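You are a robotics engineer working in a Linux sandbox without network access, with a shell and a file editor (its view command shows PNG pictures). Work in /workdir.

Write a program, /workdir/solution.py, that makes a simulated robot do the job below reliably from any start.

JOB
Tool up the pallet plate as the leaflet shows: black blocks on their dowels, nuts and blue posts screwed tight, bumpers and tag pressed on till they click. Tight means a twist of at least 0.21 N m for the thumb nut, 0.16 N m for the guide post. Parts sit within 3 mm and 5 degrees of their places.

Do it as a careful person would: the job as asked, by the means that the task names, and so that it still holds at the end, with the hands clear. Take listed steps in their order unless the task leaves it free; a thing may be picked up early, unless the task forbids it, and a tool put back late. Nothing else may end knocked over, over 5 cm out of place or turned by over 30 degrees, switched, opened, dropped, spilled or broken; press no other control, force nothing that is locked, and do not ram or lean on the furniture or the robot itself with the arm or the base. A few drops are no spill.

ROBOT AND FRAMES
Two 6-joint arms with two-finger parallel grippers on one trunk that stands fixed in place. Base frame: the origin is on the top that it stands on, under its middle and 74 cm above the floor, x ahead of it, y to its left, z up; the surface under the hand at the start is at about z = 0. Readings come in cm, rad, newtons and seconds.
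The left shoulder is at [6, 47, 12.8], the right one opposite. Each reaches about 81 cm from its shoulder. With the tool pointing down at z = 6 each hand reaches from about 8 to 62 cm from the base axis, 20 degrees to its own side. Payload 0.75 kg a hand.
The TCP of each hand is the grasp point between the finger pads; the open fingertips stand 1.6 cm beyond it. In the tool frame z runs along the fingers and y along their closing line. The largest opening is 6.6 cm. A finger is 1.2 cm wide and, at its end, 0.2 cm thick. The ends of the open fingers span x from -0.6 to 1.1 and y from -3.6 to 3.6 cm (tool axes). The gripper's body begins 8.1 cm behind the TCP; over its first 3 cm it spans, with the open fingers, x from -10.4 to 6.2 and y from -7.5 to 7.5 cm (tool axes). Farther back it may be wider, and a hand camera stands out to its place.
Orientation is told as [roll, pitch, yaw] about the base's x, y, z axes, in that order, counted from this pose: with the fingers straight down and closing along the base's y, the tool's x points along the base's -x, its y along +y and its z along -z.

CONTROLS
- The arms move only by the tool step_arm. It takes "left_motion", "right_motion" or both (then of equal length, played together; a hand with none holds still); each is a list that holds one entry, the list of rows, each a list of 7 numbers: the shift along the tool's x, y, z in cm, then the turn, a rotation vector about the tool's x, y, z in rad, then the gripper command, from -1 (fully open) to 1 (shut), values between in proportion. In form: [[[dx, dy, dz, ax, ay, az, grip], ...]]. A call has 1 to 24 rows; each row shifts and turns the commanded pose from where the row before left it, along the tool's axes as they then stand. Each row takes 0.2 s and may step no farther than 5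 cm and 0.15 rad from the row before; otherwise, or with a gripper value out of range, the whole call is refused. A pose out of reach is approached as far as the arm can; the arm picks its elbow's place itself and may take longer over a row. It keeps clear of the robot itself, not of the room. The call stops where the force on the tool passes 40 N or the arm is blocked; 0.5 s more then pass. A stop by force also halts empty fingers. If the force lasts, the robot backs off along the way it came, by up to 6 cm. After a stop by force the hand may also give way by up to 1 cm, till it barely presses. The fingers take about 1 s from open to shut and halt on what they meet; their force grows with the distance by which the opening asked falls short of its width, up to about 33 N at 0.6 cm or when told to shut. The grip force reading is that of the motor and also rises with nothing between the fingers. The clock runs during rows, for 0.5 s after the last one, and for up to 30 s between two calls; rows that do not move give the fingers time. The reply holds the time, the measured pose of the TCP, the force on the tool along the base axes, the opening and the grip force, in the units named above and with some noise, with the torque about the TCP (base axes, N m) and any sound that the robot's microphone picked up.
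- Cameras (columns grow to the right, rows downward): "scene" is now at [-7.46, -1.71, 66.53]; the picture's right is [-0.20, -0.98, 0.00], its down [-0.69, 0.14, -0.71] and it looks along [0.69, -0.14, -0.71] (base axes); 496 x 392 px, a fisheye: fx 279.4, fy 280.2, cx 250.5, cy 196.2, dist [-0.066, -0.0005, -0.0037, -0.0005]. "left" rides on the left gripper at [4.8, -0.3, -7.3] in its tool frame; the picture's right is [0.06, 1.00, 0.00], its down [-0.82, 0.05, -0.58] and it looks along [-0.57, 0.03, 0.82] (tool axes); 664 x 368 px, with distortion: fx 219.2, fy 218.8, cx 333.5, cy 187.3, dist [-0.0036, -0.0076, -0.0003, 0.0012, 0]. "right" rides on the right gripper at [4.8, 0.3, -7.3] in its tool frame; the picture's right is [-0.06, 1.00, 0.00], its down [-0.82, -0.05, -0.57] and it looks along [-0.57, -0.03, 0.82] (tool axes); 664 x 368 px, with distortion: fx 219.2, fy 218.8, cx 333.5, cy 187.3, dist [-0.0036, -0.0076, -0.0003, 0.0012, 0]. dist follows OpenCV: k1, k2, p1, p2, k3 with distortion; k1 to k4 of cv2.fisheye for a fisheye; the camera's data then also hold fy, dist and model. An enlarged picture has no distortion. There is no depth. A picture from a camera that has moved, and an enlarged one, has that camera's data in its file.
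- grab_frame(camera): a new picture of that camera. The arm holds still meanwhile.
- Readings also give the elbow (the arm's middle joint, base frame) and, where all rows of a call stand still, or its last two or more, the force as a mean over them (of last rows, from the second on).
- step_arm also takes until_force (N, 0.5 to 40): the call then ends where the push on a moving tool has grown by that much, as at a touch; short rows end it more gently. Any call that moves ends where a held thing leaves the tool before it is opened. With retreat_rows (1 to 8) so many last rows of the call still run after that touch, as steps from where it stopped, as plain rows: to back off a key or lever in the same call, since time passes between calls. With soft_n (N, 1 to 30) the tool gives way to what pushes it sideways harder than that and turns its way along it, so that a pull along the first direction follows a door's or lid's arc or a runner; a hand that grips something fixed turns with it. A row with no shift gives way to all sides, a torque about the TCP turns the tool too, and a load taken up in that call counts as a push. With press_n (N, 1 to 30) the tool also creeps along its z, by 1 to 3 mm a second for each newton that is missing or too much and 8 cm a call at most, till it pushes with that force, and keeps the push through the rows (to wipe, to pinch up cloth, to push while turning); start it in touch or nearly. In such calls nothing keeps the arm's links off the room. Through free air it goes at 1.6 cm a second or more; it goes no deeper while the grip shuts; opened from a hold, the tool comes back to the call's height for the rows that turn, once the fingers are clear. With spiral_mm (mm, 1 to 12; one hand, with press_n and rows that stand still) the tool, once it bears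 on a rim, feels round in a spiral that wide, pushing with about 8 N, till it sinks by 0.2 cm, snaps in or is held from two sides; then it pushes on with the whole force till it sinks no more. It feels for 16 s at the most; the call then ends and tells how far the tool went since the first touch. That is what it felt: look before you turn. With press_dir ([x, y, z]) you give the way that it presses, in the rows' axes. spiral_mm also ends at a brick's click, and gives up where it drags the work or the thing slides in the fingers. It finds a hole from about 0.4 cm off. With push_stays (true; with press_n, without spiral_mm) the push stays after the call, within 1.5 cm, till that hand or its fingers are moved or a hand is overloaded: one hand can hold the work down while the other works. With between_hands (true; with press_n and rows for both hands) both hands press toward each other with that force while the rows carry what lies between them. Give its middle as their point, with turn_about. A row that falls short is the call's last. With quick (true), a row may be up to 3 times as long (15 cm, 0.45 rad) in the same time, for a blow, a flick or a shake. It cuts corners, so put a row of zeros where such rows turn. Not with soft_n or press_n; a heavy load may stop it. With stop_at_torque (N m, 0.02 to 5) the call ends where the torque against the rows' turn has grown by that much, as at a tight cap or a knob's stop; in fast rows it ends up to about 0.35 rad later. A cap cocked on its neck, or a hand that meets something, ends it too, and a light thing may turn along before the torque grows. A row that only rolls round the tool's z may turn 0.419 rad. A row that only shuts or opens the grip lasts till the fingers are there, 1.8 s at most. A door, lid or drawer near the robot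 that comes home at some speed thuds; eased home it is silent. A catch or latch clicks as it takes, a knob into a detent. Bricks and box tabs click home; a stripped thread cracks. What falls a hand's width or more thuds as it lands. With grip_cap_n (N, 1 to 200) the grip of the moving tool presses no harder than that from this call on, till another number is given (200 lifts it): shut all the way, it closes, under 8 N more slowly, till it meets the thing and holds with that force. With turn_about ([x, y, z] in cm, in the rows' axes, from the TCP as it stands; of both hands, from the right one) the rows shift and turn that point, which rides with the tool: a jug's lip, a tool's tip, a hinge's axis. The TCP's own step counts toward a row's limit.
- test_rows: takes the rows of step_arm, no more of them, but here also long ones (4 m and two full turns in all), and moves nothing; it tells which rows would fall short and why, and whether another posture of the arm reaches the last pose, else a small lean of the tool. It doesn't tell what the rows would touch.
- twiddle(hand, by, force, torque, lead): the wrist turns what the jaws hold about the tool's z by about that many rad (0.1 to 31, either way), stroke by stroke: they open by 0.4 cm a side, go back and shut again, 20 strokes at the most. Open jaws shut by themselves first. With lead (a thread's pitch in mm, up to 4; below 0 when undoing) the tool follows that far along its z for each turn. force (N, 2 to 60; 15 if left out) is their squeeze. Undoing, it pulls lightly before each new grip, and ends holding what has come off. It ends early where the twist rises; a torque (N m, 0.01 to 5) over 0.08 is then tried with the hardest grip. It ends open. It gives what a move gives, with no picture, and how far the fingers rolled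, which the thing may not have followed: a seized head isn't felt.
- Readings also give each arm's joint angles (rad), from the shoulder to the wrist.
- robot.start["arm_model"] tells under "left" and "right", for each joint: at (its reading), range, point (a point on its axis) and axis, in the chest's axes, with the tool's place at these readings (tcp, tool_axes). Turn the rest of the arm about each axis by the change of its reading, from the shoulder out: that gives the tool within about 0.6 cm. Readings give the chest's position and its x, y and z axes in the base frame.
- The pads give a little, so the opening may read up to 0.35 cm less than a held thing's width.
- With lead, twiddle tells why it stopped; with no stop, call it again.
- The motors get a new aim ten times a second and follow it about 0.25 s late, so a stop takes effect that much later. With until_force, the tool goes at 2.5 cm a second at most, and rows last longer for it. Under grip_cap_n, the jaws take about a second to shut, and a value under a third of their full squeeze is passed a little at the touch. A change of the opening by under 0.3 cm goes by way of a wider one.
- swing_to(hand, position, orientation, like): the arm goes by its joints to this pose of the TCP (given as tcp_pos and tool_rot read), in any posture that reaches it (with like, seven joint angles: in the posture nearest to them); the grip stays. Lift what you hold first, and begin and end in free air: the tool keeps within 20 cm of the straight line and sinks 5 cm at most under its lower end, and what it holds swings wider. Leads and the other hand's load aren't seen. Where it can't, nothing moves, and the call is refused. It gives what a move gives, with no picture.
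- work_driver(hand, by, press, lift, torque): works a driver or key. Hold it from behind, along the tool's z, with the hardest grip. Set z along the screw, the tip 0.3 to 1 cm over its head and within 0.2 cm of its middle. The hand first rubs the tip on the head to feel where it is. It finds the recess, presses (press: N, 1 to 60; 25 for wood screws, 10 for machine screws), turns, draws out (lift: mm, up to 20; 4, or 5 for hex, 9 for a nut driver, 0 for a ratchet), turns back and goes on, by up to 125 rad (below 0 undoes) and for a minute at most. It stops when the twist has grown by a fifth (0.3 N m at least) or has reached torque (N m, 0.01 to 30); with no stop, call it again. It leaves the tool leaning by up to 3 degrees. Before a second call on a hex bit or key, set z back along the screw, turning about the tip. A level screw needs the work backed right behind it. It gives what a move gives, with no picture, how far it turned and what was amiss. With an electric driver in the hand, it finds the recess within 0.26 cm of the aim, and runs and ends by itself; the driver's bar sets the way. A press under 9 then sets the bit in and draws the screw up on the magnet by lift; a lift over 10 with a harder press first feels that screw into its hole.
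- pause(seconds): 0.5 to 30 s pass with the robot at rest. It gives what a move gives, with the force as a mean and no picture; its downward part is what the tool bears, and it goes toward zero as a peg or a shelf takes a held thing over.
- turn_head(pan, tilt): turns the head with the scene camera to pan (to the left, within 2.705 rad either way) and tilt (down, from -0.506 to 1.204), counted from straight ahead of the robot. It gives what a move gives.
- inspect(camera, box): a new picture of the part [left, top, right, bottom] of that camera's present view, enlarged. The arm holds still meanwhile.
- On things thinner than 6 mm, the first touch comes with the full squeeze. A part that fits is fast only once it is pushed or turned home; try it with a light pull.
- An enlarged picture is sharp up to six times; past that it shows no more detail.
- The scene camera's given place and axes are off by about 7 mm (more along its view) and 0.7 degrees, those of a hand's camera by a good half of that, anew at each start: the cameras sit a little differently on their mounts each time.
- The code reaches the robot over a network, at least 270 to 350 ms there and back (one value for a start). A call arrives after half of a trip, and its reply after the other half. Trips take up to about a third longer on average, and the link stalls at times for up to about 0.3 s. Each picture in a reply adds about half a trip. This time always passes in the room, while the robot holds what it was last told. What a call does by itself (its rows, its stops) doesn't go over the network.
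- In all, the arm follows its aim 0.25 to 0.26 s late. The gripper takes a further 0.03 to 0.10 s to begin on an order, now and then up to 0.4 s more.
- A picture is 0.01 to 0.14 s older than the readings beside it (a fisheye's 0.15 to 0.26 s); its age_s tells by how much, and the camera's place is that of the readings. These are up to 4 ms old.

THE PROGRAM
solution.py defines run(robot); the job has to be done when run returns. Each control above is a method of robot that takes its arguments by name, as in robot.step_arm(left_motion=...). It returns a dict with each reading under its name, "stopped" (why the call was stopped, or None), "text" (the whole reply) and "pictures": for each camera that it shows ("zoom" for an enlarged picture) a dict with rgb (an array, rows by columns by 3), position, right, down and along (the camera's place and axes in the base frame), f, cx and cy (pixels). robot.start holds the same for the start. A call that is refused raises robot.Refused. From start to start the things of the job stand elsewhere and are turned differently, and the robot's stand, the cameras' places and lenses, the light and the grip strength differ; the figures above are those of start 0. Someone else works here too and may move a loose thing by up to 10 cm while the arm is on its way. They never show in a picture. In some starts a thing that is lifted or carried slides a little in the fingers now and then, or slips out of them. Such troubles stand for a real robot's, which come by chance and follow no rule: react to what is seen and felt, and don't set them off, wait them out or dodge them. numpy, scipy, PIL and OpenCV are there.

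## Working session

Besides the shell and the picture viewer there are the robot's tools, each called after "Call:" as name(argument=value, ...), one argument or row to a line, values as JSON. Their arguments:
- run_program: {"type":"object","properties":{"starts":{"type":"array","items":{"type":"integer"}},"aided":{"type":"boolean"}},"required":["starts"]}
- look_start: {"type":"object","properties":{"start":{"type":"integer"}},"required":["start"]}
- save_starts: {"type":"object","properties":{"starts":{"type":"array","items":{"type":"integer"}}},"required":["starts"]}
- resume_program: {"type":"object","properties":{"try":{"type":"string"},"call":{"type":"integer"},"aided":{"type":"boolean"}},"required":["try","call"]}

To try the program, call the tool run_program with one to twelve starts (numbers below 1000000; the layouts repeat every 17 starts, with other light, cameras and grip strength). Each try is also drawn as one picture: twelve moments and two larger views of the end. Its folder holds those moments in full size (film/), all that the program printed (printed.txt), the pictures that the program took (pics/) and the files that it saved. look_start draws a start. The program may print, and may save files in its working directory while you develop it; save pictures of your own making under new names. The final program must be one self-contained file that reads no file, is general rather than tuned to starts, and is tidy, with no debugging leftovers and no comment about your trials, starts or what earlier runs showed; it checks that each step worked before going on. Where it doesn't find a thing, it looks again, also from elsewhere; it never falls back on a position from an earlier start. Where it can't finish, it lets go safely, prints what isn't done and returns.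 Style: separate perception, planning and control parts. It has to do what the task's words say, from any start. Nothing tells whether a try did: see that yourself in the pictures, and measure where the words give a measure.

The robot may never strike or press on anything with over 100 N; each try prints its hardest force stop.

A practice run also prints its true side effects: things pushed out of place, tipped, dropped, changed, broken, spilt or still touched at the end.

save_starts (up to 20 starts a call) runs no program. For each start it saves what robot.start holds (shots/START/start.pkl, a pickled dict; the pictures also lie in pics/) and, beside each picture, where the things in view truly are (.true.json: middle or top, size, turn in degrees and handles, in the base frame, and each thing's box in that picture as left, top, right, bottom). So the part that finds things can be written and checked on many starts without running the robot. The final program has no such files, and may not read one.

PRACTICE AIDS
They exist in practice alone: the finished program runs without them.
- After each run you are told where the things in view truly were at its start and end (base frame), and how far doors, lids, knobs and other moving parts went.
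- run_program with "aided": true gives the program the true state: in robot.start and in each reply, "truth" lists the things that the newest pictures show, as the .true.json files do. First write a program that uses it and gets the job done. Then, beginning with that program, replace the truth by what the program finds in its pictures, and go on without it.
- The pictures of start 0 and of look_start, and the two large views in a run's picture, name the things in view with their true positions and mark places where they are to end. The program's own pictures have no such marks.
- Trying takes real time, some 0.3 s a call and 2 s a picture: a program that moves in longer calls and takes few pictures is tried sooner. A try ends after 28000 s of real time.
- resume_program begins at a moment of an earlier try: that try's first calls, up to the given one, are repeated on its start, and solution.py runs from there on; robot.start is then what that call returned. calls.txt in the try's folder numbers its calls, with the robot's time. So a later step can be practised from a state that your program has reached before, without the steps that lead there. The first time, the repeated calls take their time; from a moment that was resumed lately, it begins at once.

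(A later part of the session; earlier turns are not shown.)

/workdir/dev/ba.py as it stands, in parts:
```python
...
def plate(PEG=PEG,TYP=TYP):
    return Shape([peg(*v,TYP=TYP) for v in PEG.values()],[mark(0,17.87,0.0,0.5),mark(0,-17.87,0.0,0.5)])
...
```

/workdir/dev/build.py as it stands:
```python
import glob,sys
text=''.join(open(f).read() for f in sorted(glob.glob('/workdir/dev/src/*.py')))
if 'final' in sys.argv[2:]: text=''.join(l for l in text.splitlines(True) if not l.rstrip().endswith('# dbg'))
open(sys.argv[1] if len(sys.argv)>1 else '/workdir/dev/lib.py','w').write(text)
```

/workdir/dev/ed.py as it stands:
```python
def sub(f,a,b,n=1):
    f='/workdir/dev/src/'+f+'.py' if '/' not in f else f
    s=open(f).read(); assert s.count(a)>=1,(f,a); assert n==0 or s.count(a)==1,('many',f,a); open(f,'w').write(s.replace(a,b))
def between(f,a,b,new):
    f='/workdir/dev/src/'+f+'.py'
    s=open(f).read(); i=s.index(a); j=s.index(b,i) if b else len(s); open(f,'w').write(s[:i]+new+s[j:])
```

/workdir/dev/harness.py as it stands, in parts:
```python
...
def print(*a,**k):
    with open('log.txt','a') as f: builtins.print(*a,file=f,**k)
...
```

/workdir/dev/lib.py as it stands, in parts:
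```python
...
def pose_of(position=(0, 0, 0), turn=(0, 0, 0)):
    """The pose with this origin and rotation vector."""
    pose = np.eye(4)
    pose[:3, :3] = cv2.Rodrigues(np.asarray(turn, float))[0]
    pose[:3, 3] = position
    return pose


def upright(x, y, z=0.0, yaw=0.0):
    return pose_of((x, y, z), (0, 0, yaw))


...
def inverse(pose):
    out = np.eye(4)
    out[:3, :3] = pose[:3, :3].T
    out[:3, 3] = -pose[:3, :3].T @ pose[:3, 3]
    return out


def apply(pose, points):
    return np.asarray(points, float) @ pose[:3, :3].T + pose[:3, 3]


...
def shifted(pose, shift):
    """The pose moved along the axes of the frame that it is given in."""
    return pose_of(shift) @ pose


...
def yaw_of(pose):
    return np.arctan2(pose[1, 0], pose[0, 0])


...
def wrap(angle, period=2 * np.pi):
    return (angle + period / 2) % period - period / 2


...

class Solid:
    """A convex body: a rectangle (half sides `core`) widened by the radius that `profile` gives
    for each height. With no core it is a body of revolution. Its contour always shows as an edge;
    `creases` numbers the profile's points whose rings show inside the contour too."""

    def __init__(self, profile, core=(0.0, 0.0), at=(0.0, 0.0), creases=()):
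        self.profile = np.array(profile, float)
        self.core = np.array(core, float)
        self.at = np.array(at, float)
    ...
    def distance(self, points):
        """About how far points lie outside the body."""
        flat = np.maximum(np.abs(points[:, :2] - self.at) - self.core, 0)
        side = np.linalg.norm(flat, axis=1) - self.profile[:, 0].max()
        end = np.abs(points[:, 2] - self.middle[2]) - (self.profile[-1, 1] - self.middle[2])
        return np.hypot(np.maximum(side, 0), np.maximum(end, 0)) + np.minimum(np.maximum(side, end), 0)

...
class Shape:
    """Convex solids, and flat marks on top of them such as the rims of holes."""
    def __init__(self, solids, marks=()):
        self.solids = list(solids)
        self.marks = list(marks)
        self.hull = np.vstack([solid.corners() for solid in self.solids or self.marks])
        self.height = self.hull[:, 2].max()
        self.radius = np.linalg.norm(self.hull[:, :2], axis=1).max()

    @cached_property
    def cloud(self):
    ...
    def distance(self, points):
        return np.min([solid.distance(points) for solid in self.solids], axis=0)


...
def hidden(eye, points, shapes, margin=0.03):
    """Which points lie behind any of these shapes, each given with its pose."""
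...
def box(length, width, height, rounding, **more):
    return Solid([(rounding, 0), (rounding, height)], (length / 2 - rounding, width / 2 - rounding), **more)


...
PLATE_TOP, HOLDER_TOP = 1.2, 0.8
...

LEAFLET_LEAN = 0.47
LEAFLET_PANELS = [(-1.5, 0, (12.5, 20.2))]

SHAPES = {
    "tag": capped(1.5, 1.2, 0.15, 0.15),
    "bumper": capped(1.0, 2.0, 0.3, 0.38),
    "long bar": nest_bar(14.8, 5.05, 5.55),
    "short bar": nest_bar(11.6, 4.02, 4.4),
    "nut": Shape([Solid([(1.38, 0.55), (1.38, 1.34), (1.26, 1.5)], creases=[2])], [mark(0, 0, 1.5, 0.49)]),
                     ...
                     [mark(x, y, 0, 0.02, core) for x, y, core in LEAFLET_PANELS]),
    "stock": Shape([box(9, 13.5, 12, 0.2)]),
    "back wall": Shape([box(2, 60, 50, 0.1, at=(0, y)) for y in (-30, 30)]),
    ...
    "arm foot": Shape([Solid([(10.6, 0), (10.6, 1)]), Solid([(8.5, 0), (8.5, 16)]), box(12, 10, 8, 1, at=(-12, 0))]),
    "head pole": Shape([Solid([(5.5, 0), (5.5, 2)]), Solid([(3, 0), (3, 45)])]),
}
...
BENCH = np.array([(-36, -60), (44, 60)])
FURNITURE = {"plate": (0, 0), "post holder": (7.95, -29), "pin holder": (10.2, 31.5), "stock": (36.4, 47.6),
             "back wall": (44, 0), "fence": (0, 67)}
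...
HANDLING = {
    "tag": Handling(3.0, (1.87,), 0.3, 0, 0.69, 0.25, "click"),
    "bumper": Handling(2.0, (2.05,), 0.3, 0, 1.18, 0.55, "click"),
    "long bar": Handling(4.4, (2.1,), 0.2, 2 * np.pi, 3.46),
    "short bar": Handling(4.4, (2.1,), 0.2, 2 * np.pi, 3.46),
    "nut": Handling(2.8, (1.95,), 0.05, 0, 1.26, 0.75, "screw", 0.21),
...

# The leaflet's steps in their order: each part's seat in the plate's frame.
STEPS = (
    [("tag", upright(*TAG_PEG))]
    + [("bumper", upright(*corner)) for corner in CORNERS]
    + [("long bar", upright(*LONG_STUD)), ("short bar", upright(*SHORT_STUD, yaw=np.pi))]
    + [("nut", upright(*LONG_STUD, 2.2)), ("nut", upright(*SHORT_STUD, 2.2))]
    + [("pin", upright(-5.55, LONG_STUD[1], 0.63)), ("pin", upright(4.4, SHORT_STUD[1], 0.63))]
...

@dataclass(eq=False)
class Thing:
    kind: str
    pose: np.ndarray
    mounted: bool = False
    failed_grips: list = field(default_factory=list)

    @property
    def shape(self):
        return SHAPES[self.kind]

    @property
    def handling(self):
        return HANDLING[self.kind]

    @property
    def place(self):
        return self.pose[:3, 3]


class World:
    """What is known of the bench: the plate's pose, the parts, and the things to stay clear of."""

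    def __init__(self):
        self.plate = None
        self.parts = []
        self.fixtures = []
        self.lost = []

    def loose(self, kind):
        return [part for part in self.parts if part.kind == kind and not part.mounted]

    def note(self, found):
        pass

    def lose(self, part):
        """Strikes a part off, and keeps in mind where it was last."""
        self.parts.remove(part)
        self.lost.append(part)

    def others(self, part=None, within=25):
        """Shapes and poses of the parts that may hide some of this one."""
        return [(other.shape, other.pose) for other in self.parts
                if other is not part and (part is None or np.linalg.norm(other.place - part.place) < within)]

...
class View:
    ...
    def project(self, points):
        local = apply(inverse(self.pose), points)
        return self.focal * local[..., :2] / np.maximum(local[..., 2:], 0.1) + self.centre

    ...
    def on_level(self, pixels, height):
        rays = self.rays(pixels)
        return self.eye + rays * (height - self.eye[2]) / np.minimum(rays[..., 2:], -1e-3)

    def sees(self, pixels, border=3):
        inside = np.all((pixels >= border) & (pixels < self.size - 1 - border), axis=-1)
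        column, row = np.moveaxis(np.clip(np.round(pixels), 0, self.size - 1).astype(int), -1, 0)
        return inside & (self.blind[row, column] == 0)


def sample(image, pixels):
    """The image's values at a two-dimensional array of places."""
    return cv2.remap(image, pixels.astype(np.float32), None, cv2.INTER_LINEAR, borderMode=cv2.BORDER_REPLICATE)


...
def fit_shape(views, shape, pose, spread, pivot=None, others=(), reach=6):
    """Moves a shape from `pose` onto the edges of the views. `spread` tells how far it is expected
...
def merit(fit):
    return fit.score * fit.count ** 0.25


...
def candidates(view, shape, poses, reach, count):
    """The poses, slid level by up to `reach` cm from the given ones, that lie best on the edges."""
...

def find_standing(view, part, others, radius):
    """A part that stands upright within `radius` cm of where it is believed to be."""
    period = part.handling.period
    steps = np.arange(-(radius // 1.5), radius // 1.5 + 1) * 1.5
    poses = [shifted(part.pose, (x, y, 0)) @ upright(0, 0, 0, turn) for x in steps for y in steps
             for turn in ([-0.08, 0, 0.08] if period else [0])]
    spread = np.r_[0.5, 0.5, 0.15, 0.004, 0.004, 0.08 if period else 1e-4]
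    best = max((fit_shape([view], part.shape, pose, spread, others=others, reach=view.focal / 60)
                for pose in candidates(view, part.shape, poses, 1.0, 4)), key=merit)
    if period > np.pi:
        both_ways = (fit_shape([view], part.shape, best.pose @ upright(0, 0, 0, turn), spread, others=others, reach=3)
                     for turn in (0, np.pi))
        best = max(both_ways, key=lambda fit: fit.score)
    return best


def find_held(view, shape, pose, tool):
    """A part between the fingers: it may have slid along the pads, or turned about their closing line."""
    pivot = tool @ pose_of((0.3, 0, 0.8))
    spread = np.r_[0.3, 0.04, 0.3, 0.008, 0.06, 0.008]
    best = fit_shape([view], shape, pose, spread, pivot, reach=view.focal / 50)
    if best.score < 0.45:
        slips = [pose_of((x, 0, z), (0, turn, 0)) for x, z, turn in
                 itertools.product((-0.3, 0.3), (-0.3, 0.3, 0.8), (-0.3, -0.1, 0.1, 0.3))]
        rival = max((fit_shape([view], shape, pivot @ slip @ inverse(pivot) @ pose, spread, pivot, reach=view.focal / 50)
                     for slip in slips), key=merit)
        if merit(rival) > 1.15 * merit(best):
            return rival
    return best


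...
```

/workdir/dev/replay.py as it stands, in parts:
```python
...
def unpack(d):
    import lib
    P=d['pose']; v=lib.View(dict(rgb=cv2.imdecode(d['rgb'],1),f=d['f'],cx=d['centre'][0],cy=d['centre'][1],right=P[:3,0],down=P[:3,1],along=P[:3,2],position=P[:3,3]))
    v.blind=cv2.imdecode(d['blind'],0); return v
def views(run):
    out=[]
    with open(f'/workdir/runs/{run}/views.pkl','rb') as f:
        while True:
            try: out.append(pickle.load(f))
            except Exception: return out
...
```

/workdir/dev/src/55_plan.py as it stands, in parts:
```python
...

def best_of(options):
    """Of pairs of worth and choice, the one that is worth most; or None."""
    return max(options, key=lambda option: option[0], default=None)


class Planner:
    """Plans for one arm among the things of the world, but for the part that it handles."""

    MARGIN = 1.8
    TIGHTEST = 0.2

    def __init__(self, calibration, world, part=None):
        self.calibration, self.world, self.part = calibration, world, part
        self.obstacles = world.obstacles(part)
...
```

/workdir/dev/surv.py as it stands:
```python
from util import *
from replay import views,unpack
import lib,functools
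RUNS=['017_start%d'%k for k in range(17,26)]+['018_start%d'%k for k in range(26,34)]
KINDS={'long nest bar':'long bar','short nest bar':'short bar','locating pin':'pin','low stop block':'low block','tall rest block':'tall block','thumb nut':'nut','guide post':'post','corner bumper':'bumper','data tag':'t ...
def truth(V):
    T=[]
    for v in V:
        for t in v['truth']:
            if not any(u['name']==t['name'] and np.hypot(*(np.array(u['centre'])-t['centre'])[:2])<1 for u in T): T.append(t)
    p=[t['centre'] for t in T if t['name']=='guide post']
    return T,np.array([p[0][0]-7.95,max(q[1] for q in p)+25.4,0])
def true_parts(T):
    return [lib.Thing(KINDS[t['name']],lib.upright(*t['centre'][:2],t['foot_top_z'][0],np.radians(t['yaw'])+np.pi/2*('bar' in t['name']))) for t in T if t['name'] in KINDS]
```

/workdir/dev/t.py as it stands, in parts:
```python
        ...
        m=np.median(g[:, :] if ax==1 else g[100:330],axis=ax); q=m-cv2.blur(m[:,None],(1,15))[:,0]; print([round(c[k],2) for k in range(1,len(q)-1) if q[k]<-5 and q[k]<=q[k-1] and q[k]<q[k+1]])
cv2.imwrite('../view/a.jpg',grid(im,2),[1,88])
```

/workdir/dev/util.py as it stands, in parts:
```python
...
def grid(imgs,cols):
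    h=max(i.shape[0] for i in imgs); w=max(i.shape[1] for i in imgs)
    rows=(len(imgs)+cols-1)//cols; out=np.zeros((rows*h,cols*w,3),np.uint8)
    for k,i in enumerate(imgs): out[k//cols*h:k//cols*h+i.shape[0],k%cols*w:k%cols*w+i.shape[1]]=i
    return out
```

View /workdir/view/a.jpg

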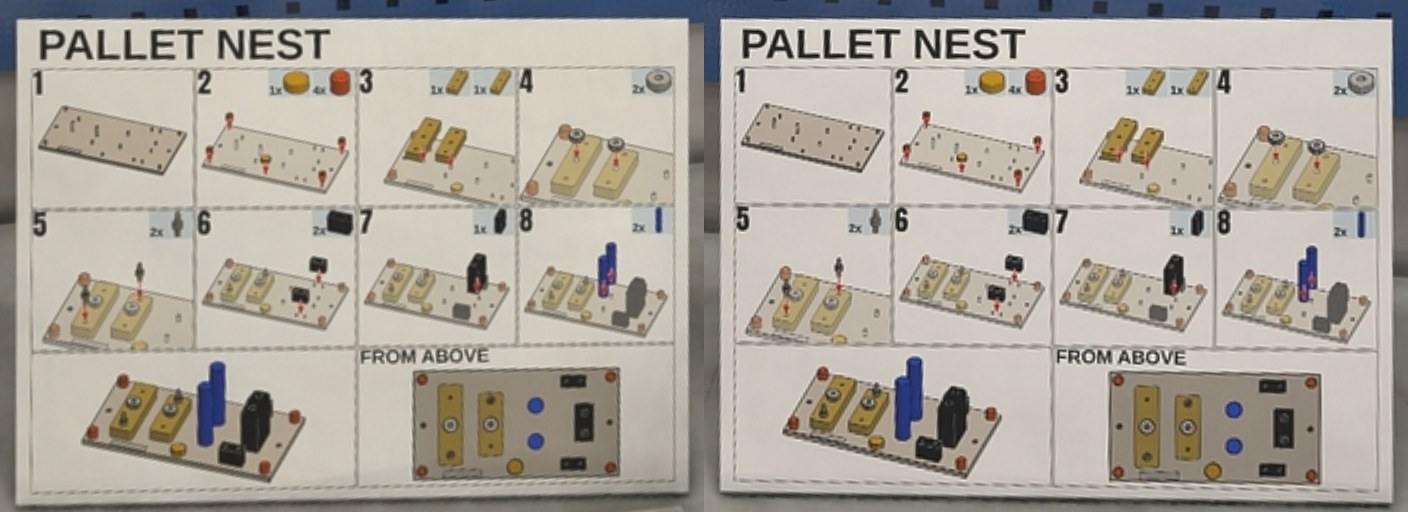

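```bash
cd /workdir/dev; python3 - <<'E'
from ed import *
sub('20_shapes','''LEAFLET_LEAN = 0.47
LEAFLET_PANELS = [(-1.5, 0, (12.5, 20.2))]
''','''# The leaflet's sheet in the frame of its stand, and the frames that are printed on it.
SHEET = pose_of((0, 0, 0.7), (0, -np.pi / 3, 0)) @ pose_of((14.85, 0, 0))
LEAFLET_PANELS = [(-1.25, 0, (4.3, 20.1)), (3.1, 0, (8.65, 10.05)), (-10.3, -9.9, (3.4, 6.4))]
''')
sub('20_shapes','''    "stock": Shape''','''    "leaflet stand": Shape([box(19.6, 42, 0.7, 0.1, at=(9.6, 0))]),
    "stock": Shape''')
between('25_world','@dataclass(eq=False)','    def others(','''@dataclass(eq=False)
class Thing:
    kind: str
    pose: np.ndarray
    mounted: bool = False
    failed_grips: list = field(default_factory=list)

    @property
    def shape(self):
        return SHAPES[self.kind]

    @property
    def handling(self):
        return HANDLING[self.kind]

    @property
    def place(self):
        return self.pose[:3, 3]

    def apart(self, other):
        return np.linalg.norm(self.place[:2] - other.place[:2])


class World:
    """What is known of the bench: the plate's pose, the parts, and the things to stay clear of."""

    def __init__(self):
        self.plate = None
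        self.parts = []
        self.fixtures = []
        self.lost = []

    def furnish(self, plate, shoulders):
        self.plate = plate
        self.fixtures = [Thing(kind, plate @ upright(*place, -PLATE_TOP)) for kind, place in FURNITURE.items()]
        self.fixtures += [Thing("arm foot", upright(*shoulder[:2])) for shoulder in shoulders]
        self.fixtures.append(Thing("head pole", upright(-3, 0)))

    def fixture(self, kind):
        return next(thing for thing in self.fixtures if thing.kind == kind)

    def on_bench(self, points):
        local = apply(inverse(self.plate), points)[..., :2]
        return np.all((local > BENCH[0]) & (local < BENCH[1]), axis=-1)

    def level(self, place):
        """The height of what a part would stand on there."""
        for thing in map(self.fixture, ("plate", "post holder")):
            slab = thing.shape.solids[0]
            if slab.distance(apply(inverse(thing.pose), [(*place[:2], 0.4)]))[0] < 0:
                return slab.profile[-1, 1]
        return 0.0

    def loose(self, kind):
        return [part for part in self.parts if part.kind == kind and not part.mounted]

    def note(self, found):
        """Takes in the parts found in one picture. A part that is new though none of its kind is
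        missing has been moved there from nearby."""
        unmatched = [part for part in self.parts if not part.mounted]
        pairs = sorted(((new.apart(old), new, old) for new in found for old in unmatched if new.kind == old.kind),
                       key=lambda pair: pair[0])
        found = list(found)
        for apart, new, old in pairs:
            count = sum(part.kind == new.kind for part in self.parts) - sum(kind == new.kind for kind, _ in STEPS)
            if new in found and old in unmatched and apart < (2.5 if count < 0 else 12):
                old.pose = new.pose
                found.remove(new)
                unmatched.remove(old)
        self.parts += found

    def lose(self, part):
        """Strikes a part off, and keeps in mind where it was last."""
        self.parts.remove(part)
        self.lost.append(part)

''')
open('src/42_survey.py','w').write('''

def find_leaflet(view, plate):
    """The pose of the leaflet's sheet, which leans on its stand behind the plate."""
    shape = SHAPES["leaflet"]
    poses = [plate @ upright(x, y, -PLATE_TOP, yaw) @ SHEET
             for x, y, yaw in itertools.product((14, 20), (-9, -3, 3, 9), np.linspace(-0.2, 0.2, 9))]
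    fits = [fit_shape([view], shape, pose, np.r_[2, 2, 1, 0.02, 0.02, 0.05], pose_of(pose[:3, 3]), reach=8)
            for pose in candidates(view, shape, poses, 5, 4)]
    return max(fits, key=merit)


def tints(view, bench):
    """The kinds of parts that share a colour, with the mask of that colour against the grey of the
    bench's pixels. Steel mirrors anything; its mask holds whatever is rich in edges."""
    image = cv2.GaussianBlur(view.rgb.astype(np.float32), (0, 0), 0.8)
    greys = image[bench[:, 1], bench[:, 0]]
    light = greys.mean(axis=1)
    image /= np.median(greys[light > 0.6 * np.percentile(light, 75)], axis=0) + 1
    red, green, blue = cv2.split(image)
    brightest = np.maximum(np.maximum(red, green), blue)
    warmth, yellowish = (red - blue) / (brightest + 0.1), green - blue > 0.56 * (red - blue)
    slope = np.sqrt(sum(np.mean(slope ** 2, axis=2) for slope in view.slopes))
    busy = cv2.morphologyEx(np.uint8(slope > 3.5), cv2.MORPH_CLOSE, np.ones((5, 5)))
    return [(("post",), warmth < -0.45), (("bumper",), (warmth > 0.42) & ~yellowish),
            (("tag", "long bar", "short bar"), (warmth > 0.25) & yellowish),
            (("low block", "tall block"), (brightest < 0.5) & (np.abs(warmth) < 0.25)), (STEEL, busy > 0)]


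def overlay(view, evidence, shape, pose, pixel):
    """Slides a shape's silhouette over a pixel to where it is best filled and framed by the
    evidence. Returns how well, 2 at best, and the shape's pose."""
    corners = view.project(apply(pose, shape.hull))
    span = np.ptp(corners, axis=0)
    if span.max() > view.size.max():
        return -2.0, pose
    rim = int(0.12 * span.min()) + 2
    origin = np.floor(corners.min(axis=0)) - rim
    inside = np.zeros((span[::-1] + 2 * rim + 2).astype(int), np.uint8)
    cv2.fillConvexPoly(inside, cv2.convexHull(np.round(corners - origin).astype(np.int32)), 1)
    frame = cv2.dilate(inside, np.ones((2 * rim + 1,) * 2)) - inside
    pattern = np.float32(inside / inside.sum() - frame / frame.sum())
    height, width = inside.shape
    around = cv2.warpAffine(evidence, np.float32([[1, 0, width - 1 - pixel[0]], [0, 1, height - 1 - pixel[1]]]),
                            (2 * width - 1, 2 * height - 1))
    scores = cv2.matchTemplate(around, pattern, cv2.TM_CCORR) - 4.0 * (inside[::-1, ::-1] == 0)
    _, score, _, corner = cv2.minMaxLoc(scores)
    middle = apply(pose, shape.middle)
    shift = pixel - (width - 1, height - 1) + corner - origin
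    return score, shifted(pose, view.on_level(view.project(middle) + shift, middle[2]) - middle)


def stances(view, world, kind, pixel):
    """The poses in which a part may stand with its middle seen at a pixel."""
    middle = SHAPES[kind].middle
    level = world.level(view.on_level(pixel, middle[2] + 1))
    place = view.on_level(pixel, middle[2] + level)
    return [upright(*place[:2], level, yaw) for yaw in (np.arange(16) * np.pi / 16 if HANDLING[kind].period else [0])]


def identify(view, world, kinds, evidence, pixel, others):
    """The part of one of these kinds that shows at a pixel, or None."""
    options = []
    for kind in kinds:
        shape, poses = SHAPES[kind], stances(view, world, kind, pixel)
        if kinds == STEEL:
            cover, pose = 2.0, candidates(view, shape, poses, 1.5, 1)[0]
        else:
            cover, pose = best_of(overlay(view, evidence, shape, pose, pixel) for pose in poses)
            cover, pose = overlay(view, evidence, shape, pose, pixel) if cover > 0.6 else (cover, pose)
        options.append((cover, kind, pose))
    fits = []
    for cover, kind, pose in options:
        if cover > max(0.9, best_of(options)[0] - 0.15):
            middle = apply(pose, SHAPES[kind].middle)
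            pose = shifted(pose, view.on_level(view.project(middle), middle[2] - pose[2, 3] + world.level(middle)) - middle)
            fit = fit_standing(view, kind, pose, others, 0.4 * view.focal / np.linalg.norm(middle - view.eye) + 2)
            print('      ?', kind, pixel, round(cover, 2), round(fit.score, 2), fit.count, fit.pose[:2, 3].round(1))  # dbg
            if fit.score > (0.47 if kinds == STEEL else 0.9 - 0.3 * cover) and fit.count > 15:
                fits.append((merit(fit) * cover, Thing(kind, upright(*fit.pose[:2, 3], pose[2, 3], yaw_of(fit.pose)))))
    return fits and best_of(fits)[1]


def find_parts(view, world):
    """The loose parts that a picture shows on the bench."""
    pixels = np.moveaxis(np.mgrid[3:view.size[0] - 3:3, 3:view.size[1] - 3:3], 0, -1).reshape(-1, 2)
    points = view.on_level(pixels, 0.9)
    scale = np.linalg.norm(points - view.eye, axis=1) / view.focal
    on_bench = view.sees(pixels) & world.on_bench(points) & (scale < 0.17)
    pixels, points, scale = pixels[on_bench], points[on_bench], scale[on_bench]
    if len(pixels) < 200:
        return []
    known = [(thing.shape, thing.pose) for thing in world.fixtures + world.parts if thing.kind not in HANDLING or thing.mounted]
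    found = []
    for kinds, mask in tints(view, pixels):
        mask = np.uint8(mask & (view.blind == 0))
        evidence = np.float32(2.0 * mask - 1) * (view.blind == 0)
        depths = cv2.distanceTransform(mask, cv2.DIST_L2, 3)[pixels[:, 1], pixels[:, 0]] * scale
        seeds = np.flatnonzero(depths > 0.35)
        seeds = seeds[np.argsort(-depths[seeds])]
        covers = [(thing.shape, thing.pose) for thing in world.fixtures if thing.kind not in ("plate", "post holder") or kinds == STEEL]
        covers += [(part.shape, part.pose) for part in found + world.parts if part.mounted or part in found]
        seeds = seeds[~hidden(view.eye, points[seeds], covers, 0.8)]
        for _ in range(10):
            if not len(seeds):
                break
            others = [(part.shape, part.pose) for part in found]
            if part := identify(view, world, kinds, evidence, pixels[seeds[0]], others):
                found.append(part)
            spent = np.linalg.norm(points[seeds] - points[seeds[0]], axis=1) < 2
            if part:
                spent |= hidden(view.eye, points[seeds], [(part.shape, part.pose)], 0.8)
            seeds = seeds[~spent]
    return found
''')
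between('40_find','def find_standing','def find_held','''def fit_standing(view, kind, pose, others, reach):
    spread = np.r_[0.5, 0.5, 0.15, 0.004, 0.004, 0.08 if HANDLING[kind].period else 1e-4]
    return fit_shape([view], SHAPES[kind], pose, spread, others=others, reach=reach)


def find_standing(view, part, others, radius):
    """A part that stands upright within `radius` cm of where it is believed to be."""
    period = part.handling.period
    steps = np.arange(-(radius // 1.5), radius // 1.5 + 1) * 1.5
    poses = [shifted(part.pose, (x, y, 0)) @ upright(0, 0, 0, turn) for x in steps for y in steps
             for turn in ([-0.08, 0, 0.08] if period else [0])]
    best = max((fit_standing(view, part.kind, pose, others, view.focal / 60)
                for pose in candidates(view, part.shape, poses, 1.0, 4)), key=merit)
    if period > np.pi:
        both_ways = (fit_standing(view, part.kind, best.pose @ upright(0, 0, 0, turn), others, 3) for turn in (0, np.pi))
        best = max(both_ways, key=lambda fit: fit.score)
    return best


''')
sub('10_geometry','''        self.radius = np.linalg.norm(self.hull[:, :2], axis=1).max()
''','''        self.radius = np.linalg.norm(self.hull[:, :2], axis=1).max()
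        self.middle = (self.hull.min(axis=0) + self.hull.max(axis=0)) / 2
''')
sub('25_world','''# The leaflet's steps in''','''STEEL = ("nut", "pin")

# The leaflet's steps in''')
s=open('src/55_plan.py').read(); a=s.index('def best_of'); b=s.index('class Planner'); bo=s[a:b]; open('src/55_plan.py','w').write(s[:a]+s[b:])
sub('10_geometry','class Solid:',bo+'class Solid:')
E
python3 build.py; cat > tfind.py <<'E'
from surv import *
import time,sys
VERB='-v' in sys.argv
if not VERB: lib.print=lambda *a,**k:None
sel=[a for a in sys.argv[1:] if a!='-v']
bad=[];tot={}
for r in RUNS:
    if sel and r[-2:] not in sel: continue
    t0=time.process_time()
    V=views(r); T,P=truth(V); parts=true_parts(T); off=V[1]['plate'][:3,3]-P-(0,0,1.2)
    for p in parts: p.pose=lib.shifted(p.pose,off)
    w=lib.World(); w.furnish(V[1]['plate'],[(6,47),(6,-47)])
    f=lib.find_leaflet(unpack(V[1]),w.plate); st=f.pose@lib.inverse(lib.SHEET)
    w.fixtures+=[lib.Thing('leaflet',f.pose),lib.Thing('leaflet stand',lib.upright(*st[:2,3],0,lib.yaw_of(st)))]
    msg=[];seen=set()
    for k,d in enumerate(V[2:]):
        v=unpack(d)
        if VERB: print(k,d['name'])
        F=lib.find_parts(v,w)
        for q in F:
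            m=[p for p in parts if p.kind==q.kind and p.apart(q)<2.5 and (not p.handling.period or abs(lib.wrap(lib.yaw_of(p.pose)-lib.yaw_of(q.pose),np.pi))<0.15)]
            if m: seen|={(id(m[0]),d['name'])}; tot['ok '+d['name']]=tot.get('ok '+d['name'],0)+1
            else: msg.append('F%d:%s'%(k,q.kind)); bad.append((v,q,'F%s.%d %s'%(r[-2:],k,q.kind))); tot['false '+d['name']]=tot.get('false '+d['name'],0)+1
        for p in parts:
            h=v.project(lib.apply(p.pose,p.shape.hull))
            if v.sees(h,6).all() and np.linalg.norm(p.place-v.eye)/v.focal<0.16 and not lib.hidden(v.eye,lib.apply(p.pose,[p.shape.middle]),[(o.shape,o.pose) for o in parts+w.fixtures if o is not p])[0] and not any(q.kind==p.kind and p.apart(q)<2.5 for q in F):
                msg.append('M%d:%s'%(k,p.kind)); bad.append((v,p,'M%s.%d %s'%(r[-2:],k,p.kind))); tot['miss '+d['name']]=tot.get('miss '+d['name'],0)+1
    print(r[-2:],'leaf %.2f'%f.score,(st[:3,3]-w.plate[:3,3]).round(1),'%.0fs'%(time.process_time()-t0),' '.join(msg),'UNSEEN',[(p.kind,p.place[:2].round()) for p in parts if (id(p),'tile') not in seen])
print(tot)
im=[]
for v,q,name in bad[:84]:
    h=v.project(lib.apply(q.pose,q.shape.hull)); c=h.mean(0); s=int(np.ptp(h,axis=0).max()*1.8)+20
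    i=np.ascontiguousarray(v.rgb[:,:,::-1])
    if name[0]=='F': cv2.polylines(i,[cv2.convexHull(h.astype(np.int32))],True,(0,255,0))
    i=cv2.resize(cv2.getRectSubPix(i,(s,s),tuple(c)),(120,120),interpolation=cv2.INTER_CUBIC); cv2.putText(i,name,(1,10),0,.38,(0,255,255)); im.append(i)
if im: cv2.imwrite('../view/a.jpg',grid(im,12),[1,90])
E
python3 tfind.py 17 18 19 20 21 22
```

```text
17 leaf 0.68 [13.6  1.1 -1.3] 29s M8:nut UNSEEN [('long bar', array([10., -2.])), ('nut', array([12., 23.]))]
18 leaf 0.69 [18.7  2.  -0.6] 32s F5:nut M11:low block F12:pin UNSEEN [('pin', array([17.,  6.])), ('nut', array([12.,  8.])), ('bumper', array([ 47., -36.]))]
19 leaf 0.70 [18.5  9.5  0.8] 19s F1:short bar F2:low block F6:short bar F7:nut F7:nut F8:short bar M8:pin M8:pin M10:nut F11:pin F14:pin UNSEEN []
20 leaf 0.68 [18.7 -6.8 -0.5] 26s F0:short bar F2:nut F6:tall block F9:nut M10:pin F11:pin F12:nut UNSEEN [('pin', array([9., 9.])), ('bumper', array([11.,  3.]))]
21 leaf 0.70 [17.5 -9.7 -1.6] 25s F1:short bar F3:nut M3:bumper F4:nut F6:short bar F6:tall block F8:short bar F12:nut M13:bumper UNSEEN [('low block', array([10., -1.])), ('bumper', array([ 44., -33.]))]
22 leaf 0.63 [17.  -5.9 -0.9] 24s F2:pin F6:tall block UNSEEN []
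{'ok tile': 144, 'ok round': 141, 'miss round': 7, 'false tile': 14, 'false round': 11, 'miss tile': 1}
```

View /workdir/view/a.jpg

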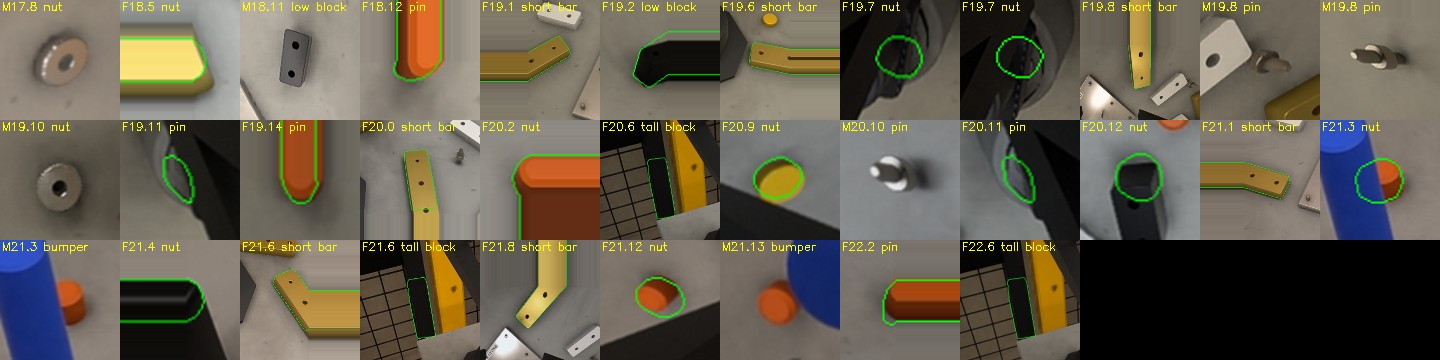

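```bash
cd /workdir/dev; python3 - <<'E'
from ed import *
between('42_survey','def tints','def overlay','''def tints(view, bench):
    """The kinds of parts that share a colour, with the mask of that colour against the grey of the
    bench's pixels. Black may gleam. Steel mirrors anything; its mask holds what is pale and rich in edges."""
    image = cv2.GaussianBlur(view.rgb.astype(np.float32), (0, 0), 0.8)
    greys = image[bench[:, 1], bench[:, 0]]
    light = greys.mean(axis=1)
    image /= np.median(greys[light > 0.6 * np.percentile(light, 75)], axis=0) + 1
    red, green, blue = cv2.split(image)
    brightest = np.maximum(np.maximum(red, green), blue)
    warmth, yellowish = (red - blue) / (brightest + 0.1), green - blue > 0.6 * (red - blue)
    slope = np.sqrt(sum(np.mean(slope ** 2, axis=2) for slope in view.slopes))
    busy = cv2.morphologyEx(np.uint8(slope > 3), cv2.MORPH_CLOSE, np.ones((7, 7))) > 0
    pale = np.abs(warmth) < 0.42
    return [(("post",), warmth < -0.45), (("bumper",), (warmth > 0.42) & ~yellowish),
            (("tag", "long bar", "short bar"), (warmth > 0.25) & yellowish),
            (BLOCKS, pale & (brightest < 0.45)), (STEEL, pale & busy & (brightest > 0.22)), (BLOCKS, pale & (brightest < 0.72))]


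''')
between('42_survey','def identify','','''def identify(view, world, kinds, evidence, pixel, others):
    """The part of one of these kinds that shows at a pixel, or None."""
    options, fits = [], []
    for kind in kinds:
        shape, poses = SHAPES[kind], stances(view, world, kind, pixel)
        if kinds == STEEL:
            options += [(2.0, kind, pose) for pose in candidates(view, shape, poses, 1.5, 1)]
        else:
            options.append((*best_of(overlay(view, evidence, shape, pose, pixel) for pose in poses), kind))
    for cover, kind, pose in options:
        pass


def find_parts(view, world):
    pass
''')
between('42_survey','def identify','','''def identify(view, world, kinds, evidence, pixel, others):
    """The part of one of these kinds that shows at a pixel, or None."""
    options, fits = [], []
    for kind in kinds:
        shape, poses = SHAPES[kind], stances(view, world, kind, pixel)
        if kinds == STEEL:
            options += [(2.0, pose, kind) for pose in candidates(view, shape, poses, 1.5, 1)]
        else:
            options.append((*best_of(overlay(view, evidence, shape, pose, pixel) for pose in poses), kind))
    for cover, pose, kind in options:
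        if cover > max(0.9, best_of(options)[0] - 0.15):
            middle = apply(pose, SHAPES[kind].middle)
            lift = world.level(middle) - pose[2, 3]
            pose = shifted(pose, view.on_level(view.project(middle), middle[2] + lift) - middle)
            fit = fit_standing(view, kind, pose, others, 0.4 * view.focal / np.linalg.norm(middle - view.eye) + 2)
            print('      ?', kind, pixel, round(cover, 2), round(fit.score, 2), fit.count, fit.pose[:2, 3].round(1))  # dbg
            if fit.score > (0.45 if kinds == STEEL else 0.9 - 0.3 * cover) and fit.count > 15:
                fits.append((merit(fit) * cover, Thing(kind, upright(*fit.pose[:2, 3], pose[2, 3], yaw_of(fit.pose)))))
    return best_of(fits)[1] if fits else None


def shows_whole(view, part):
    return view.sees(view.project(apply(part.pose, part.shape.hull)), 1).mean() > 0.93


def find_parts(view, world):
    """The loose parts that a picture shows on the bench."""
    pixels = np.moveaxis(np.mgrid[3:view.size[0] - 3:3, 3:view.size[1] - 3:3], 0, -1).reshape(-1, 2)
    points = view.on_level(pixels, 0.9)
    scale = np.linalg.norm(points - view.eye, axis=1) / view.focal
    on_bench = view.sees(pixels) & world.on_bench(points) & (scale < 0.17)
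    pixels, points, scale = pixels[on_bench], points[on_bench], scale[on_bench]
    found = []
    for kinds, mask in tints(view, pixels) if len(pixels) > 200 else ():
        mask = np.uint8(mask & (view.blind == 0))
        evidence = np.float32(2.0 * mask - 1) * (view.blind == 0)
        depths = cv2.distanceTransform(mask, cv2.DIST_L2, 3)[pixels[:, 1], pixels[:, 0]] * scale
        seeds = np.flatnonzero(depths > (0.3 if kinds == STEEL else 0.4))
        seeds = seeds[np.argsort(-depths[seeds])]
        known = [thing for thing in world.fixtures if thing.kind not in SLABS or kinds == STEEL]
        known += found + [part for part in world.parts if part.mounted]
        seeds = seeds[~hidden(view.eye, points[seeds], placed(known), 0.6)]
        for _ in range(8):
            if not len(seeds):
                break
            spent = np.linalg.norm(points[seeds] - points[seeds[0]], axis=1) < 2
            if part := identify(view, world, kinds, evidence, pixels[seeds[0]], placed(found)):
                found.append(part)
                spent |= hidden(view.eye, points[seeds], placed([part]), 0.6)
            seeds = seeds[~spent]
    return [part for part in found if shows_whole(view, part) and world.on_bench(part.place)]
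''')
sub('25_world','STEEL = ("nut", "pin")','STEEL, BLOCKS, SLABS = ("nut", "pin"), ("low block", "tall block"), ("plate", "post holder")')
sub('25_world','map(self.fixture, ("plate", "post holder"))','map(self.fixture, SLABS)')
sub('25_world','class World:','''def placed(things):
    return [(thing.shape, thing.pose) for thing in things]


class World:''')
sub('25_world','''        return [(other.shape, other.pose) for other in self.parts
                if other is not part and (part is None or np.linalg.norm(other.place - part.place) < within)]''','''        return placed(other for other in self.parts if other is not part and (part is None or other.apart(part) < within))''')
sub('25_world','''return np.all((local > BENCH[0]) & (local < BENCH[1]), axis=-1)''','''return np.all((local > BENCH[0] + 1.5) & (local < BENCH[1] - 1.5), axis=-1)''')
sub('20_shapes','Shape([Solid([(5.5, 0), (5.5, 2)]), Solid([(3, 0), (3, 45)])])','Shape([Solid([(5.5, 0), (5.5, 4)]), Solid([(3.5, 0), (3.5, 45)])])')
E
python3 build.py; python3 tfind.py > t.log; cat t.log
```

```text
Still running in the background as job /tmp/bash_jobs.1000/f078e11ee07c (pid 4733).
```

```bash
cd /workdir/dev; cut -c1-200 t.log | sed 's/array//g'
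```

```text
17 leaf 0.68 [13.6  1.1 -1.3] 38s M8:nut M13:post UNSEEN [('long bar', ([10., -2.])), ('tall block', ([ 14., -18.])), ('nut', ([12., 23.]))]
18 leaf 0.69 [18.7  2.  -0.6] 38s F3:tall block F3:tall block M8:long bar F12:nut UNSEEN [('low block', ([ 13., -18.])), ('pin', ([17.,  6.])), ('nut', ([12.,  8.])), ('bumper', ([
19 leaf 0.70 [18.5  9.5  0.8] 31s M8:pin UNSEEN [('tall block', ([ 14., -24.]))]
20 leaf 0.68 [18.7 -6.8 -0.5] 40s F0:short bar F3:pin F12:nut UNSEEN [('long bar', ([23., 35.])), ('pin', ([9., 9.])), ('tall block', ([ 15., -15.])), ('bumper', ([11.,  3.]))]
21 leaf 0.70 [17.5 -9.7 -1.6] 35s M1:pin UNSEEN [('low block', ([10., -1.]))]
22 leaf 0.63 [17.  -5.9 -0.9] 35s F8:short bar F8:short bar F8:short bar UNSEEN [('short bar', ([16., 35.]))]
23 leaf 0.67 [20.7 -1.8 -1.5] 39s M1:pin F12:nut F12:nut UNSEEN [('short bar', ([11., 30.]))]
24 leaf 0.69 [17.9  7.  -1.5] 43s F2:nut M9:nut UNSEEN [('bumper', ([ 45., -42.]))]
25 leaf 0.68 [21.  -8.3 -0.8] 36s M3:low block M5:long bar F7:short bar M7:long bar F10:nut F11:short bar M11:nut M14:low block UNSEEN [('long bar', ([ 6., 16.])), ('low block', ([ 38., -44.
26 leaf 0.67 [20.3  0.4 -0.8] 32s F6:nut F6:nut F10:short bar M10:long bar F13:nut UNSEEN [('short bar', ([ 8., 30.])), ('tall block', ([ 12., -19.]))]
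27 leaf 0.66 [19.3 -0.9 -1.9] 37s F12:nut F13:nut M13:post UNSEEN [('low block', ([  6., -21.])), ('nut', ([8., 2.]))]
28 leaf 0.66 [21.3 -6.6 -1.6] 36s F2:tall block F2:tall block M9:nut UNSEEN [('long bar', ([ 5., 31.])), ('low block', ([14., -1.])), ('bumper', ([ 43., -30.])), ('bumper', ([ 14.,
29 leaf 0.69 [18.2  1.1 -0.4] 35s F11:nut F14:low block UNSEEN []
30 leaf 0.66 [17.9 -6.  -0.8] 34s M5:low block UNSEEN [('low block', ([ 6., 10.])), ('bumper', ([  4., -27.]))]
31 leaf 0.70 [16.5  8.6 -0.9] 34s F5:nut F7:tall block F7:tall block F7:tall block F8:short bar F8:short bar M8:pin UNSEEN [('short bar', ([9., 2.])), ('tall block', ([ 10., -15.])), ('bumpe
32 leaf 0.69 [19.7  3.6 -1.7] 29s F3:nut M9:nut F12:nut F13:nut UNSEEN [('short bar', ([11., 27.])), ('tall block', ([12.,  1.])), ('bumper', ([  8., -23.]))]
33 leaf 0.69 [20.5 -0.3  0.4] 32s  UNSEEN [('short bar', ([16., 31.])), ('low block', ([17., -9.]))]
{'ok tile': 395, 'ok round': 326, 'miss round': 13, 'false tile': 11, 'false round': 23, 'miss tile': 5}
```

View /workdir/view/a.jpg

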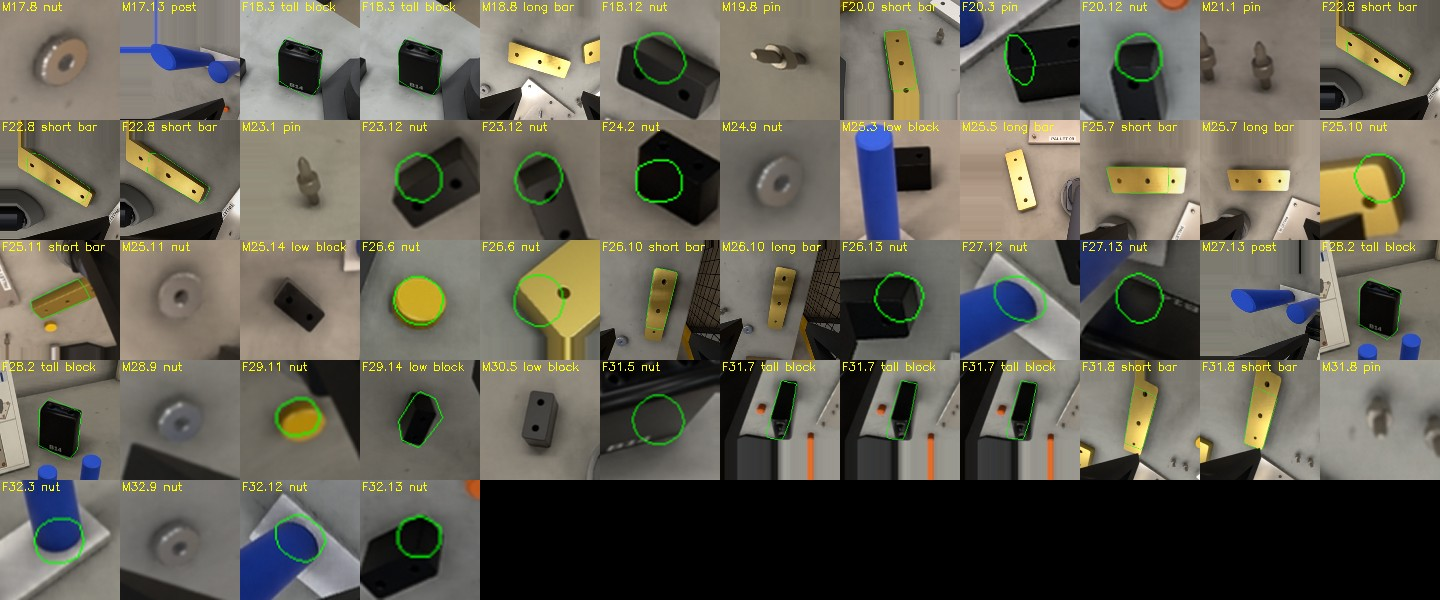

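```bash
cd /workdir/dev; python3 - <<'E'
from ed import *
between('42_survey','def tints','def overlay','''def tints(view, bench):
    """The kinds of parts that share a colour, each with a picture that is 1 where a pixel has that
    colour, -1 where it has not, and 0 where it cannot be told. Colours count against the grey of
    the bench's pixels. Black may gleam, and steel mirrors anything pale."""
    image = cv2.GaussianBlur(view.rgb.astype(np.float32), (0, 0), 0.8)
    greys = image[bench[:, 1], bench[:, 0]]
    light = greys.mean(axis=1)
    image /= np.median(greys[light > 0.6 * np.percentile(light, 75)], axis=0) + 1
    red, green, blue = cv2.split(image)
    brightest = np.maximum(np.maximum(red, green), blue)
    warmth, yellowish = (red - blue) / (brightest + 0.1), green - blue > 0.6 * (red - blue)
    pale, glare = np.abs(warmth) < 0.42, (brightest > 1.6) | (view.rgb[..., 0] > 250)
    ground = cv2.medianBlur(np.uint8(np.minimum(100 * brightest, 255)), 61) / 100
    slope = np.sqrt(sum(np.mean(slope ** 2, axis=2) for slope in view.slopes))
    odd = cv2.morphologyEx(np.uint8((slope > 3) | (np.abs(brightest - ground) > 0.15)), cv2.MORPH_CLOSE, np.ones((5, 5)))
    masks = [(("post",), warmth < -0.45, False), (("bumper",), (warmth > 0.42) & ~yellowish, False),
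             (("tag", "long bar", "short bar"), (warmth > 0.25) & yellowish, glare),
             (BLOCKS, pale & (brightest < 0.45), False), (BLOCKS, pale & (brightest < 0.72), False),
             (STEEL, pale & (brightest > 0.25) & (odd > 0), pale & (brightest > 0.25))]
    return [(kinds, np.float32(np.where(mask, 1, unsure - 1.0) * (view.blind == 0))) for kinds, mask, unsure in masks]


''')
between('42_survey','def stances','','''def overlay_standing(view, world, evidence, kind, pixel):
    """How well a standing part of this kind matches the evidence at a pixel, and its pose."""
    shape = SHAPES[kind]

    def standing(pixel):
        level = world.level(view.on_level(pixel, shape.middle[2] + 1))
        return upright(*view.on_level(pixel, shape.middle[2] + level)[:2], level)

    pose = standing(pixel)
    if kind in STEEL:
        pose = candidates(view, shape, [pose], 1.5, 1)[0]
        inside = view.project(apply(pose, 0.7 * shape.hull + 0.3 * shape.middle))
        return 2.0 * (np.mean(sample(evidence, inside[None]) < -0.5) < 0.12), pose
    for turns in (np.arange(10) * np.pi / 10, (-0.16, -0.08, 0, 0.08, 0.16)) if HANDLING[kind].period else [[0]]:
        cover, pose = best_of(overlay(view, evidence, shape, pose @ upright(0, 0, 0, turn), pixel) for turn in turns)
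        pose = standing(view.project(apply(pose, shape.middle))) @ upright(0, 0, 0, yaw_of(pose))
        if cover < 0.6:
            break
    return cover, pose


def identify(view, world, kinds, evidence, pixel, found):
    """The part of one of these kinds that shows at a pixel, or None."""
    fits = []
    for kind in kinds:
        cover, pose = overlay_standing(view, world, evidence, kind, pixel)
        middle = apply(pose, SHAPES[kind].middle)
        behind = view.on_level(view.project(middle), 0.3)
        if cover > 0.9 and not hidden(view.eye, behind[None], placed(found))[0]:
            fit = fit_standing(view, kind, pose, placed(found), 0.4 * view.focal / np.linalg.norm(middle - view.eye) + 2)
            print('      ?', kind, pixel, round(cover, 2), round(fit.score, 2), fit.count, fit.pose[:2, 3].round(1))  # dbg
            if fit.score > (0.45 if kinds == STEEL else 0.9 - 0.28 * cover) and fit.count > 15:
                fits.append((merit(fit) * cover, Thing(kind, upright(*fit.pose[:2, 3], pose[2, 3], yaw_of(fit.pose)))))
    return best_of(fits)[1] if fits else None


def shows_whole(view, part):
    return view.sees(view.project(apply(part.pose, part.shape.hull * (1.15, 1.15, 1))), 1).mean() > 0.95


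def find_parts(view, world):
    """The loose parts that a picture shows on the bench."""
    pixels = np.moveaxis(np.mgrid[3:view.size[0] - 3:3, 3:view.size[1] - 3:3], 0, -1).reshape(-1, 2)
    points = view.on_level(pixels, 0.9)
    scale = np.linalg.norm(points - view.eye, axis=1) / view.focal
    on_bench = view.sees(pixels) & world.on_bench(points) & (scale < 0.17)
    pixels, points, scale = pixels[on_bench], points[on_bench], scale[on_bench]
    mounted, found = [part for part in world.parts if part.mounted], []
    for kinds, evidence in tints(view, pixels) if len(pixels) > 200 else ():
        depths = cv2.distanceTransform(np.uint8(evidence > 0), cv2.DIST_L2, 3)[pixels[:, 1], pixels[:, 0]] * scale
        seeds = np.flatnonzero(depths > 0.4)
        seeds = seeds[np.argsort(-depths[seeds])]
        known = [thing for thing in world.fixtures if thing.kind not in SLABS or kinds == STEEL]
        seeds = seeds[~hidden(view.eye, points[seeds], placed(known + mounted + found), 0.6)]
        for _ in range(8):
            if not len(seeds):
                break
            spent = np.linalg.norm(points[seeds] - points[seeds[0]], axis=1) < 2 + depths[seeds[0]]
            if part := identify(view, world, kinds, evidence, pixels[seeds[0]], mounted + found):
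                found.append(part)
                spent |= hidden(view.eye, points[seeds], placed([part]), 0.6)
            seeds = seeds[~spent]
    return [part for part in found if shows_whole(view, part) and world.on_bench(part.place)]
''')
E
python3 build.py; python3 -m cProfile -o prof tfind.py 25 | cut -c1-200; python3 -c "
import pstats; pstats.Stats('prof').sort_stats('tottime').print_stats(14)" | cut -c1-140 | tail -18
```

```text
25 leaf 0.68 [21.  -8.3 -0.8] 35s F7:short bar M7:long bar M11:nut M12:low block UNSEEN [('low block', array([ 41., -33.]))]
{'ok tile': 19, 'false round': 1, 'ok round': 15, 'miss round': 3}

   ncalls  tottime  percall  cumtime  percall filename:lineno(function)
     3070   13.111    0.004   13.111    0.004 {matchTemplate}
     3070    2.550    0.001    2.550    0.001 {warpAffine}
   108057    2.042    0.000    2.042    0.000 {method 'reduce' of 'numpy.ufunc' objects}
     3070    1.636    0.001   20.020    0.007 /workdir/dev/lib.py:893(overlay)
     8872    1.123    0.000    2.109    0.000 /workdir/dev/lib.py:176(hides)
    46261    0.910    0.000    0.966    0.000 /workdir/dev/lib.py:55(apply)
     2975    0.769    0.000    2.303    0.001 /workdir/dev/lib.py:159(outline)
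      284    0.759    0.003    2.107    0.007 /workdir/dev/lib.py:707(slide)
    88/85    0.679    0.008    0.704    0.008 {built-in method _imp.create_dynamic}
    25429    0.652    0.000    1.001    0.000 /workdir/dev/lib.py:48(inverse)
    24115    0.603    0.000    0.603    0.000 {Rodrigues}
      284    0.575    0.002    1.240    0.004 /workdir/dev/lib.py:579(streaks)
      279    0.531    0.002    9.139    0.033 /workdir/dev/lib.py:679(fit_shape)
    15653    0.492    0.000    1.359    0.000 /workdir/dev/lib.py:596(project)
```

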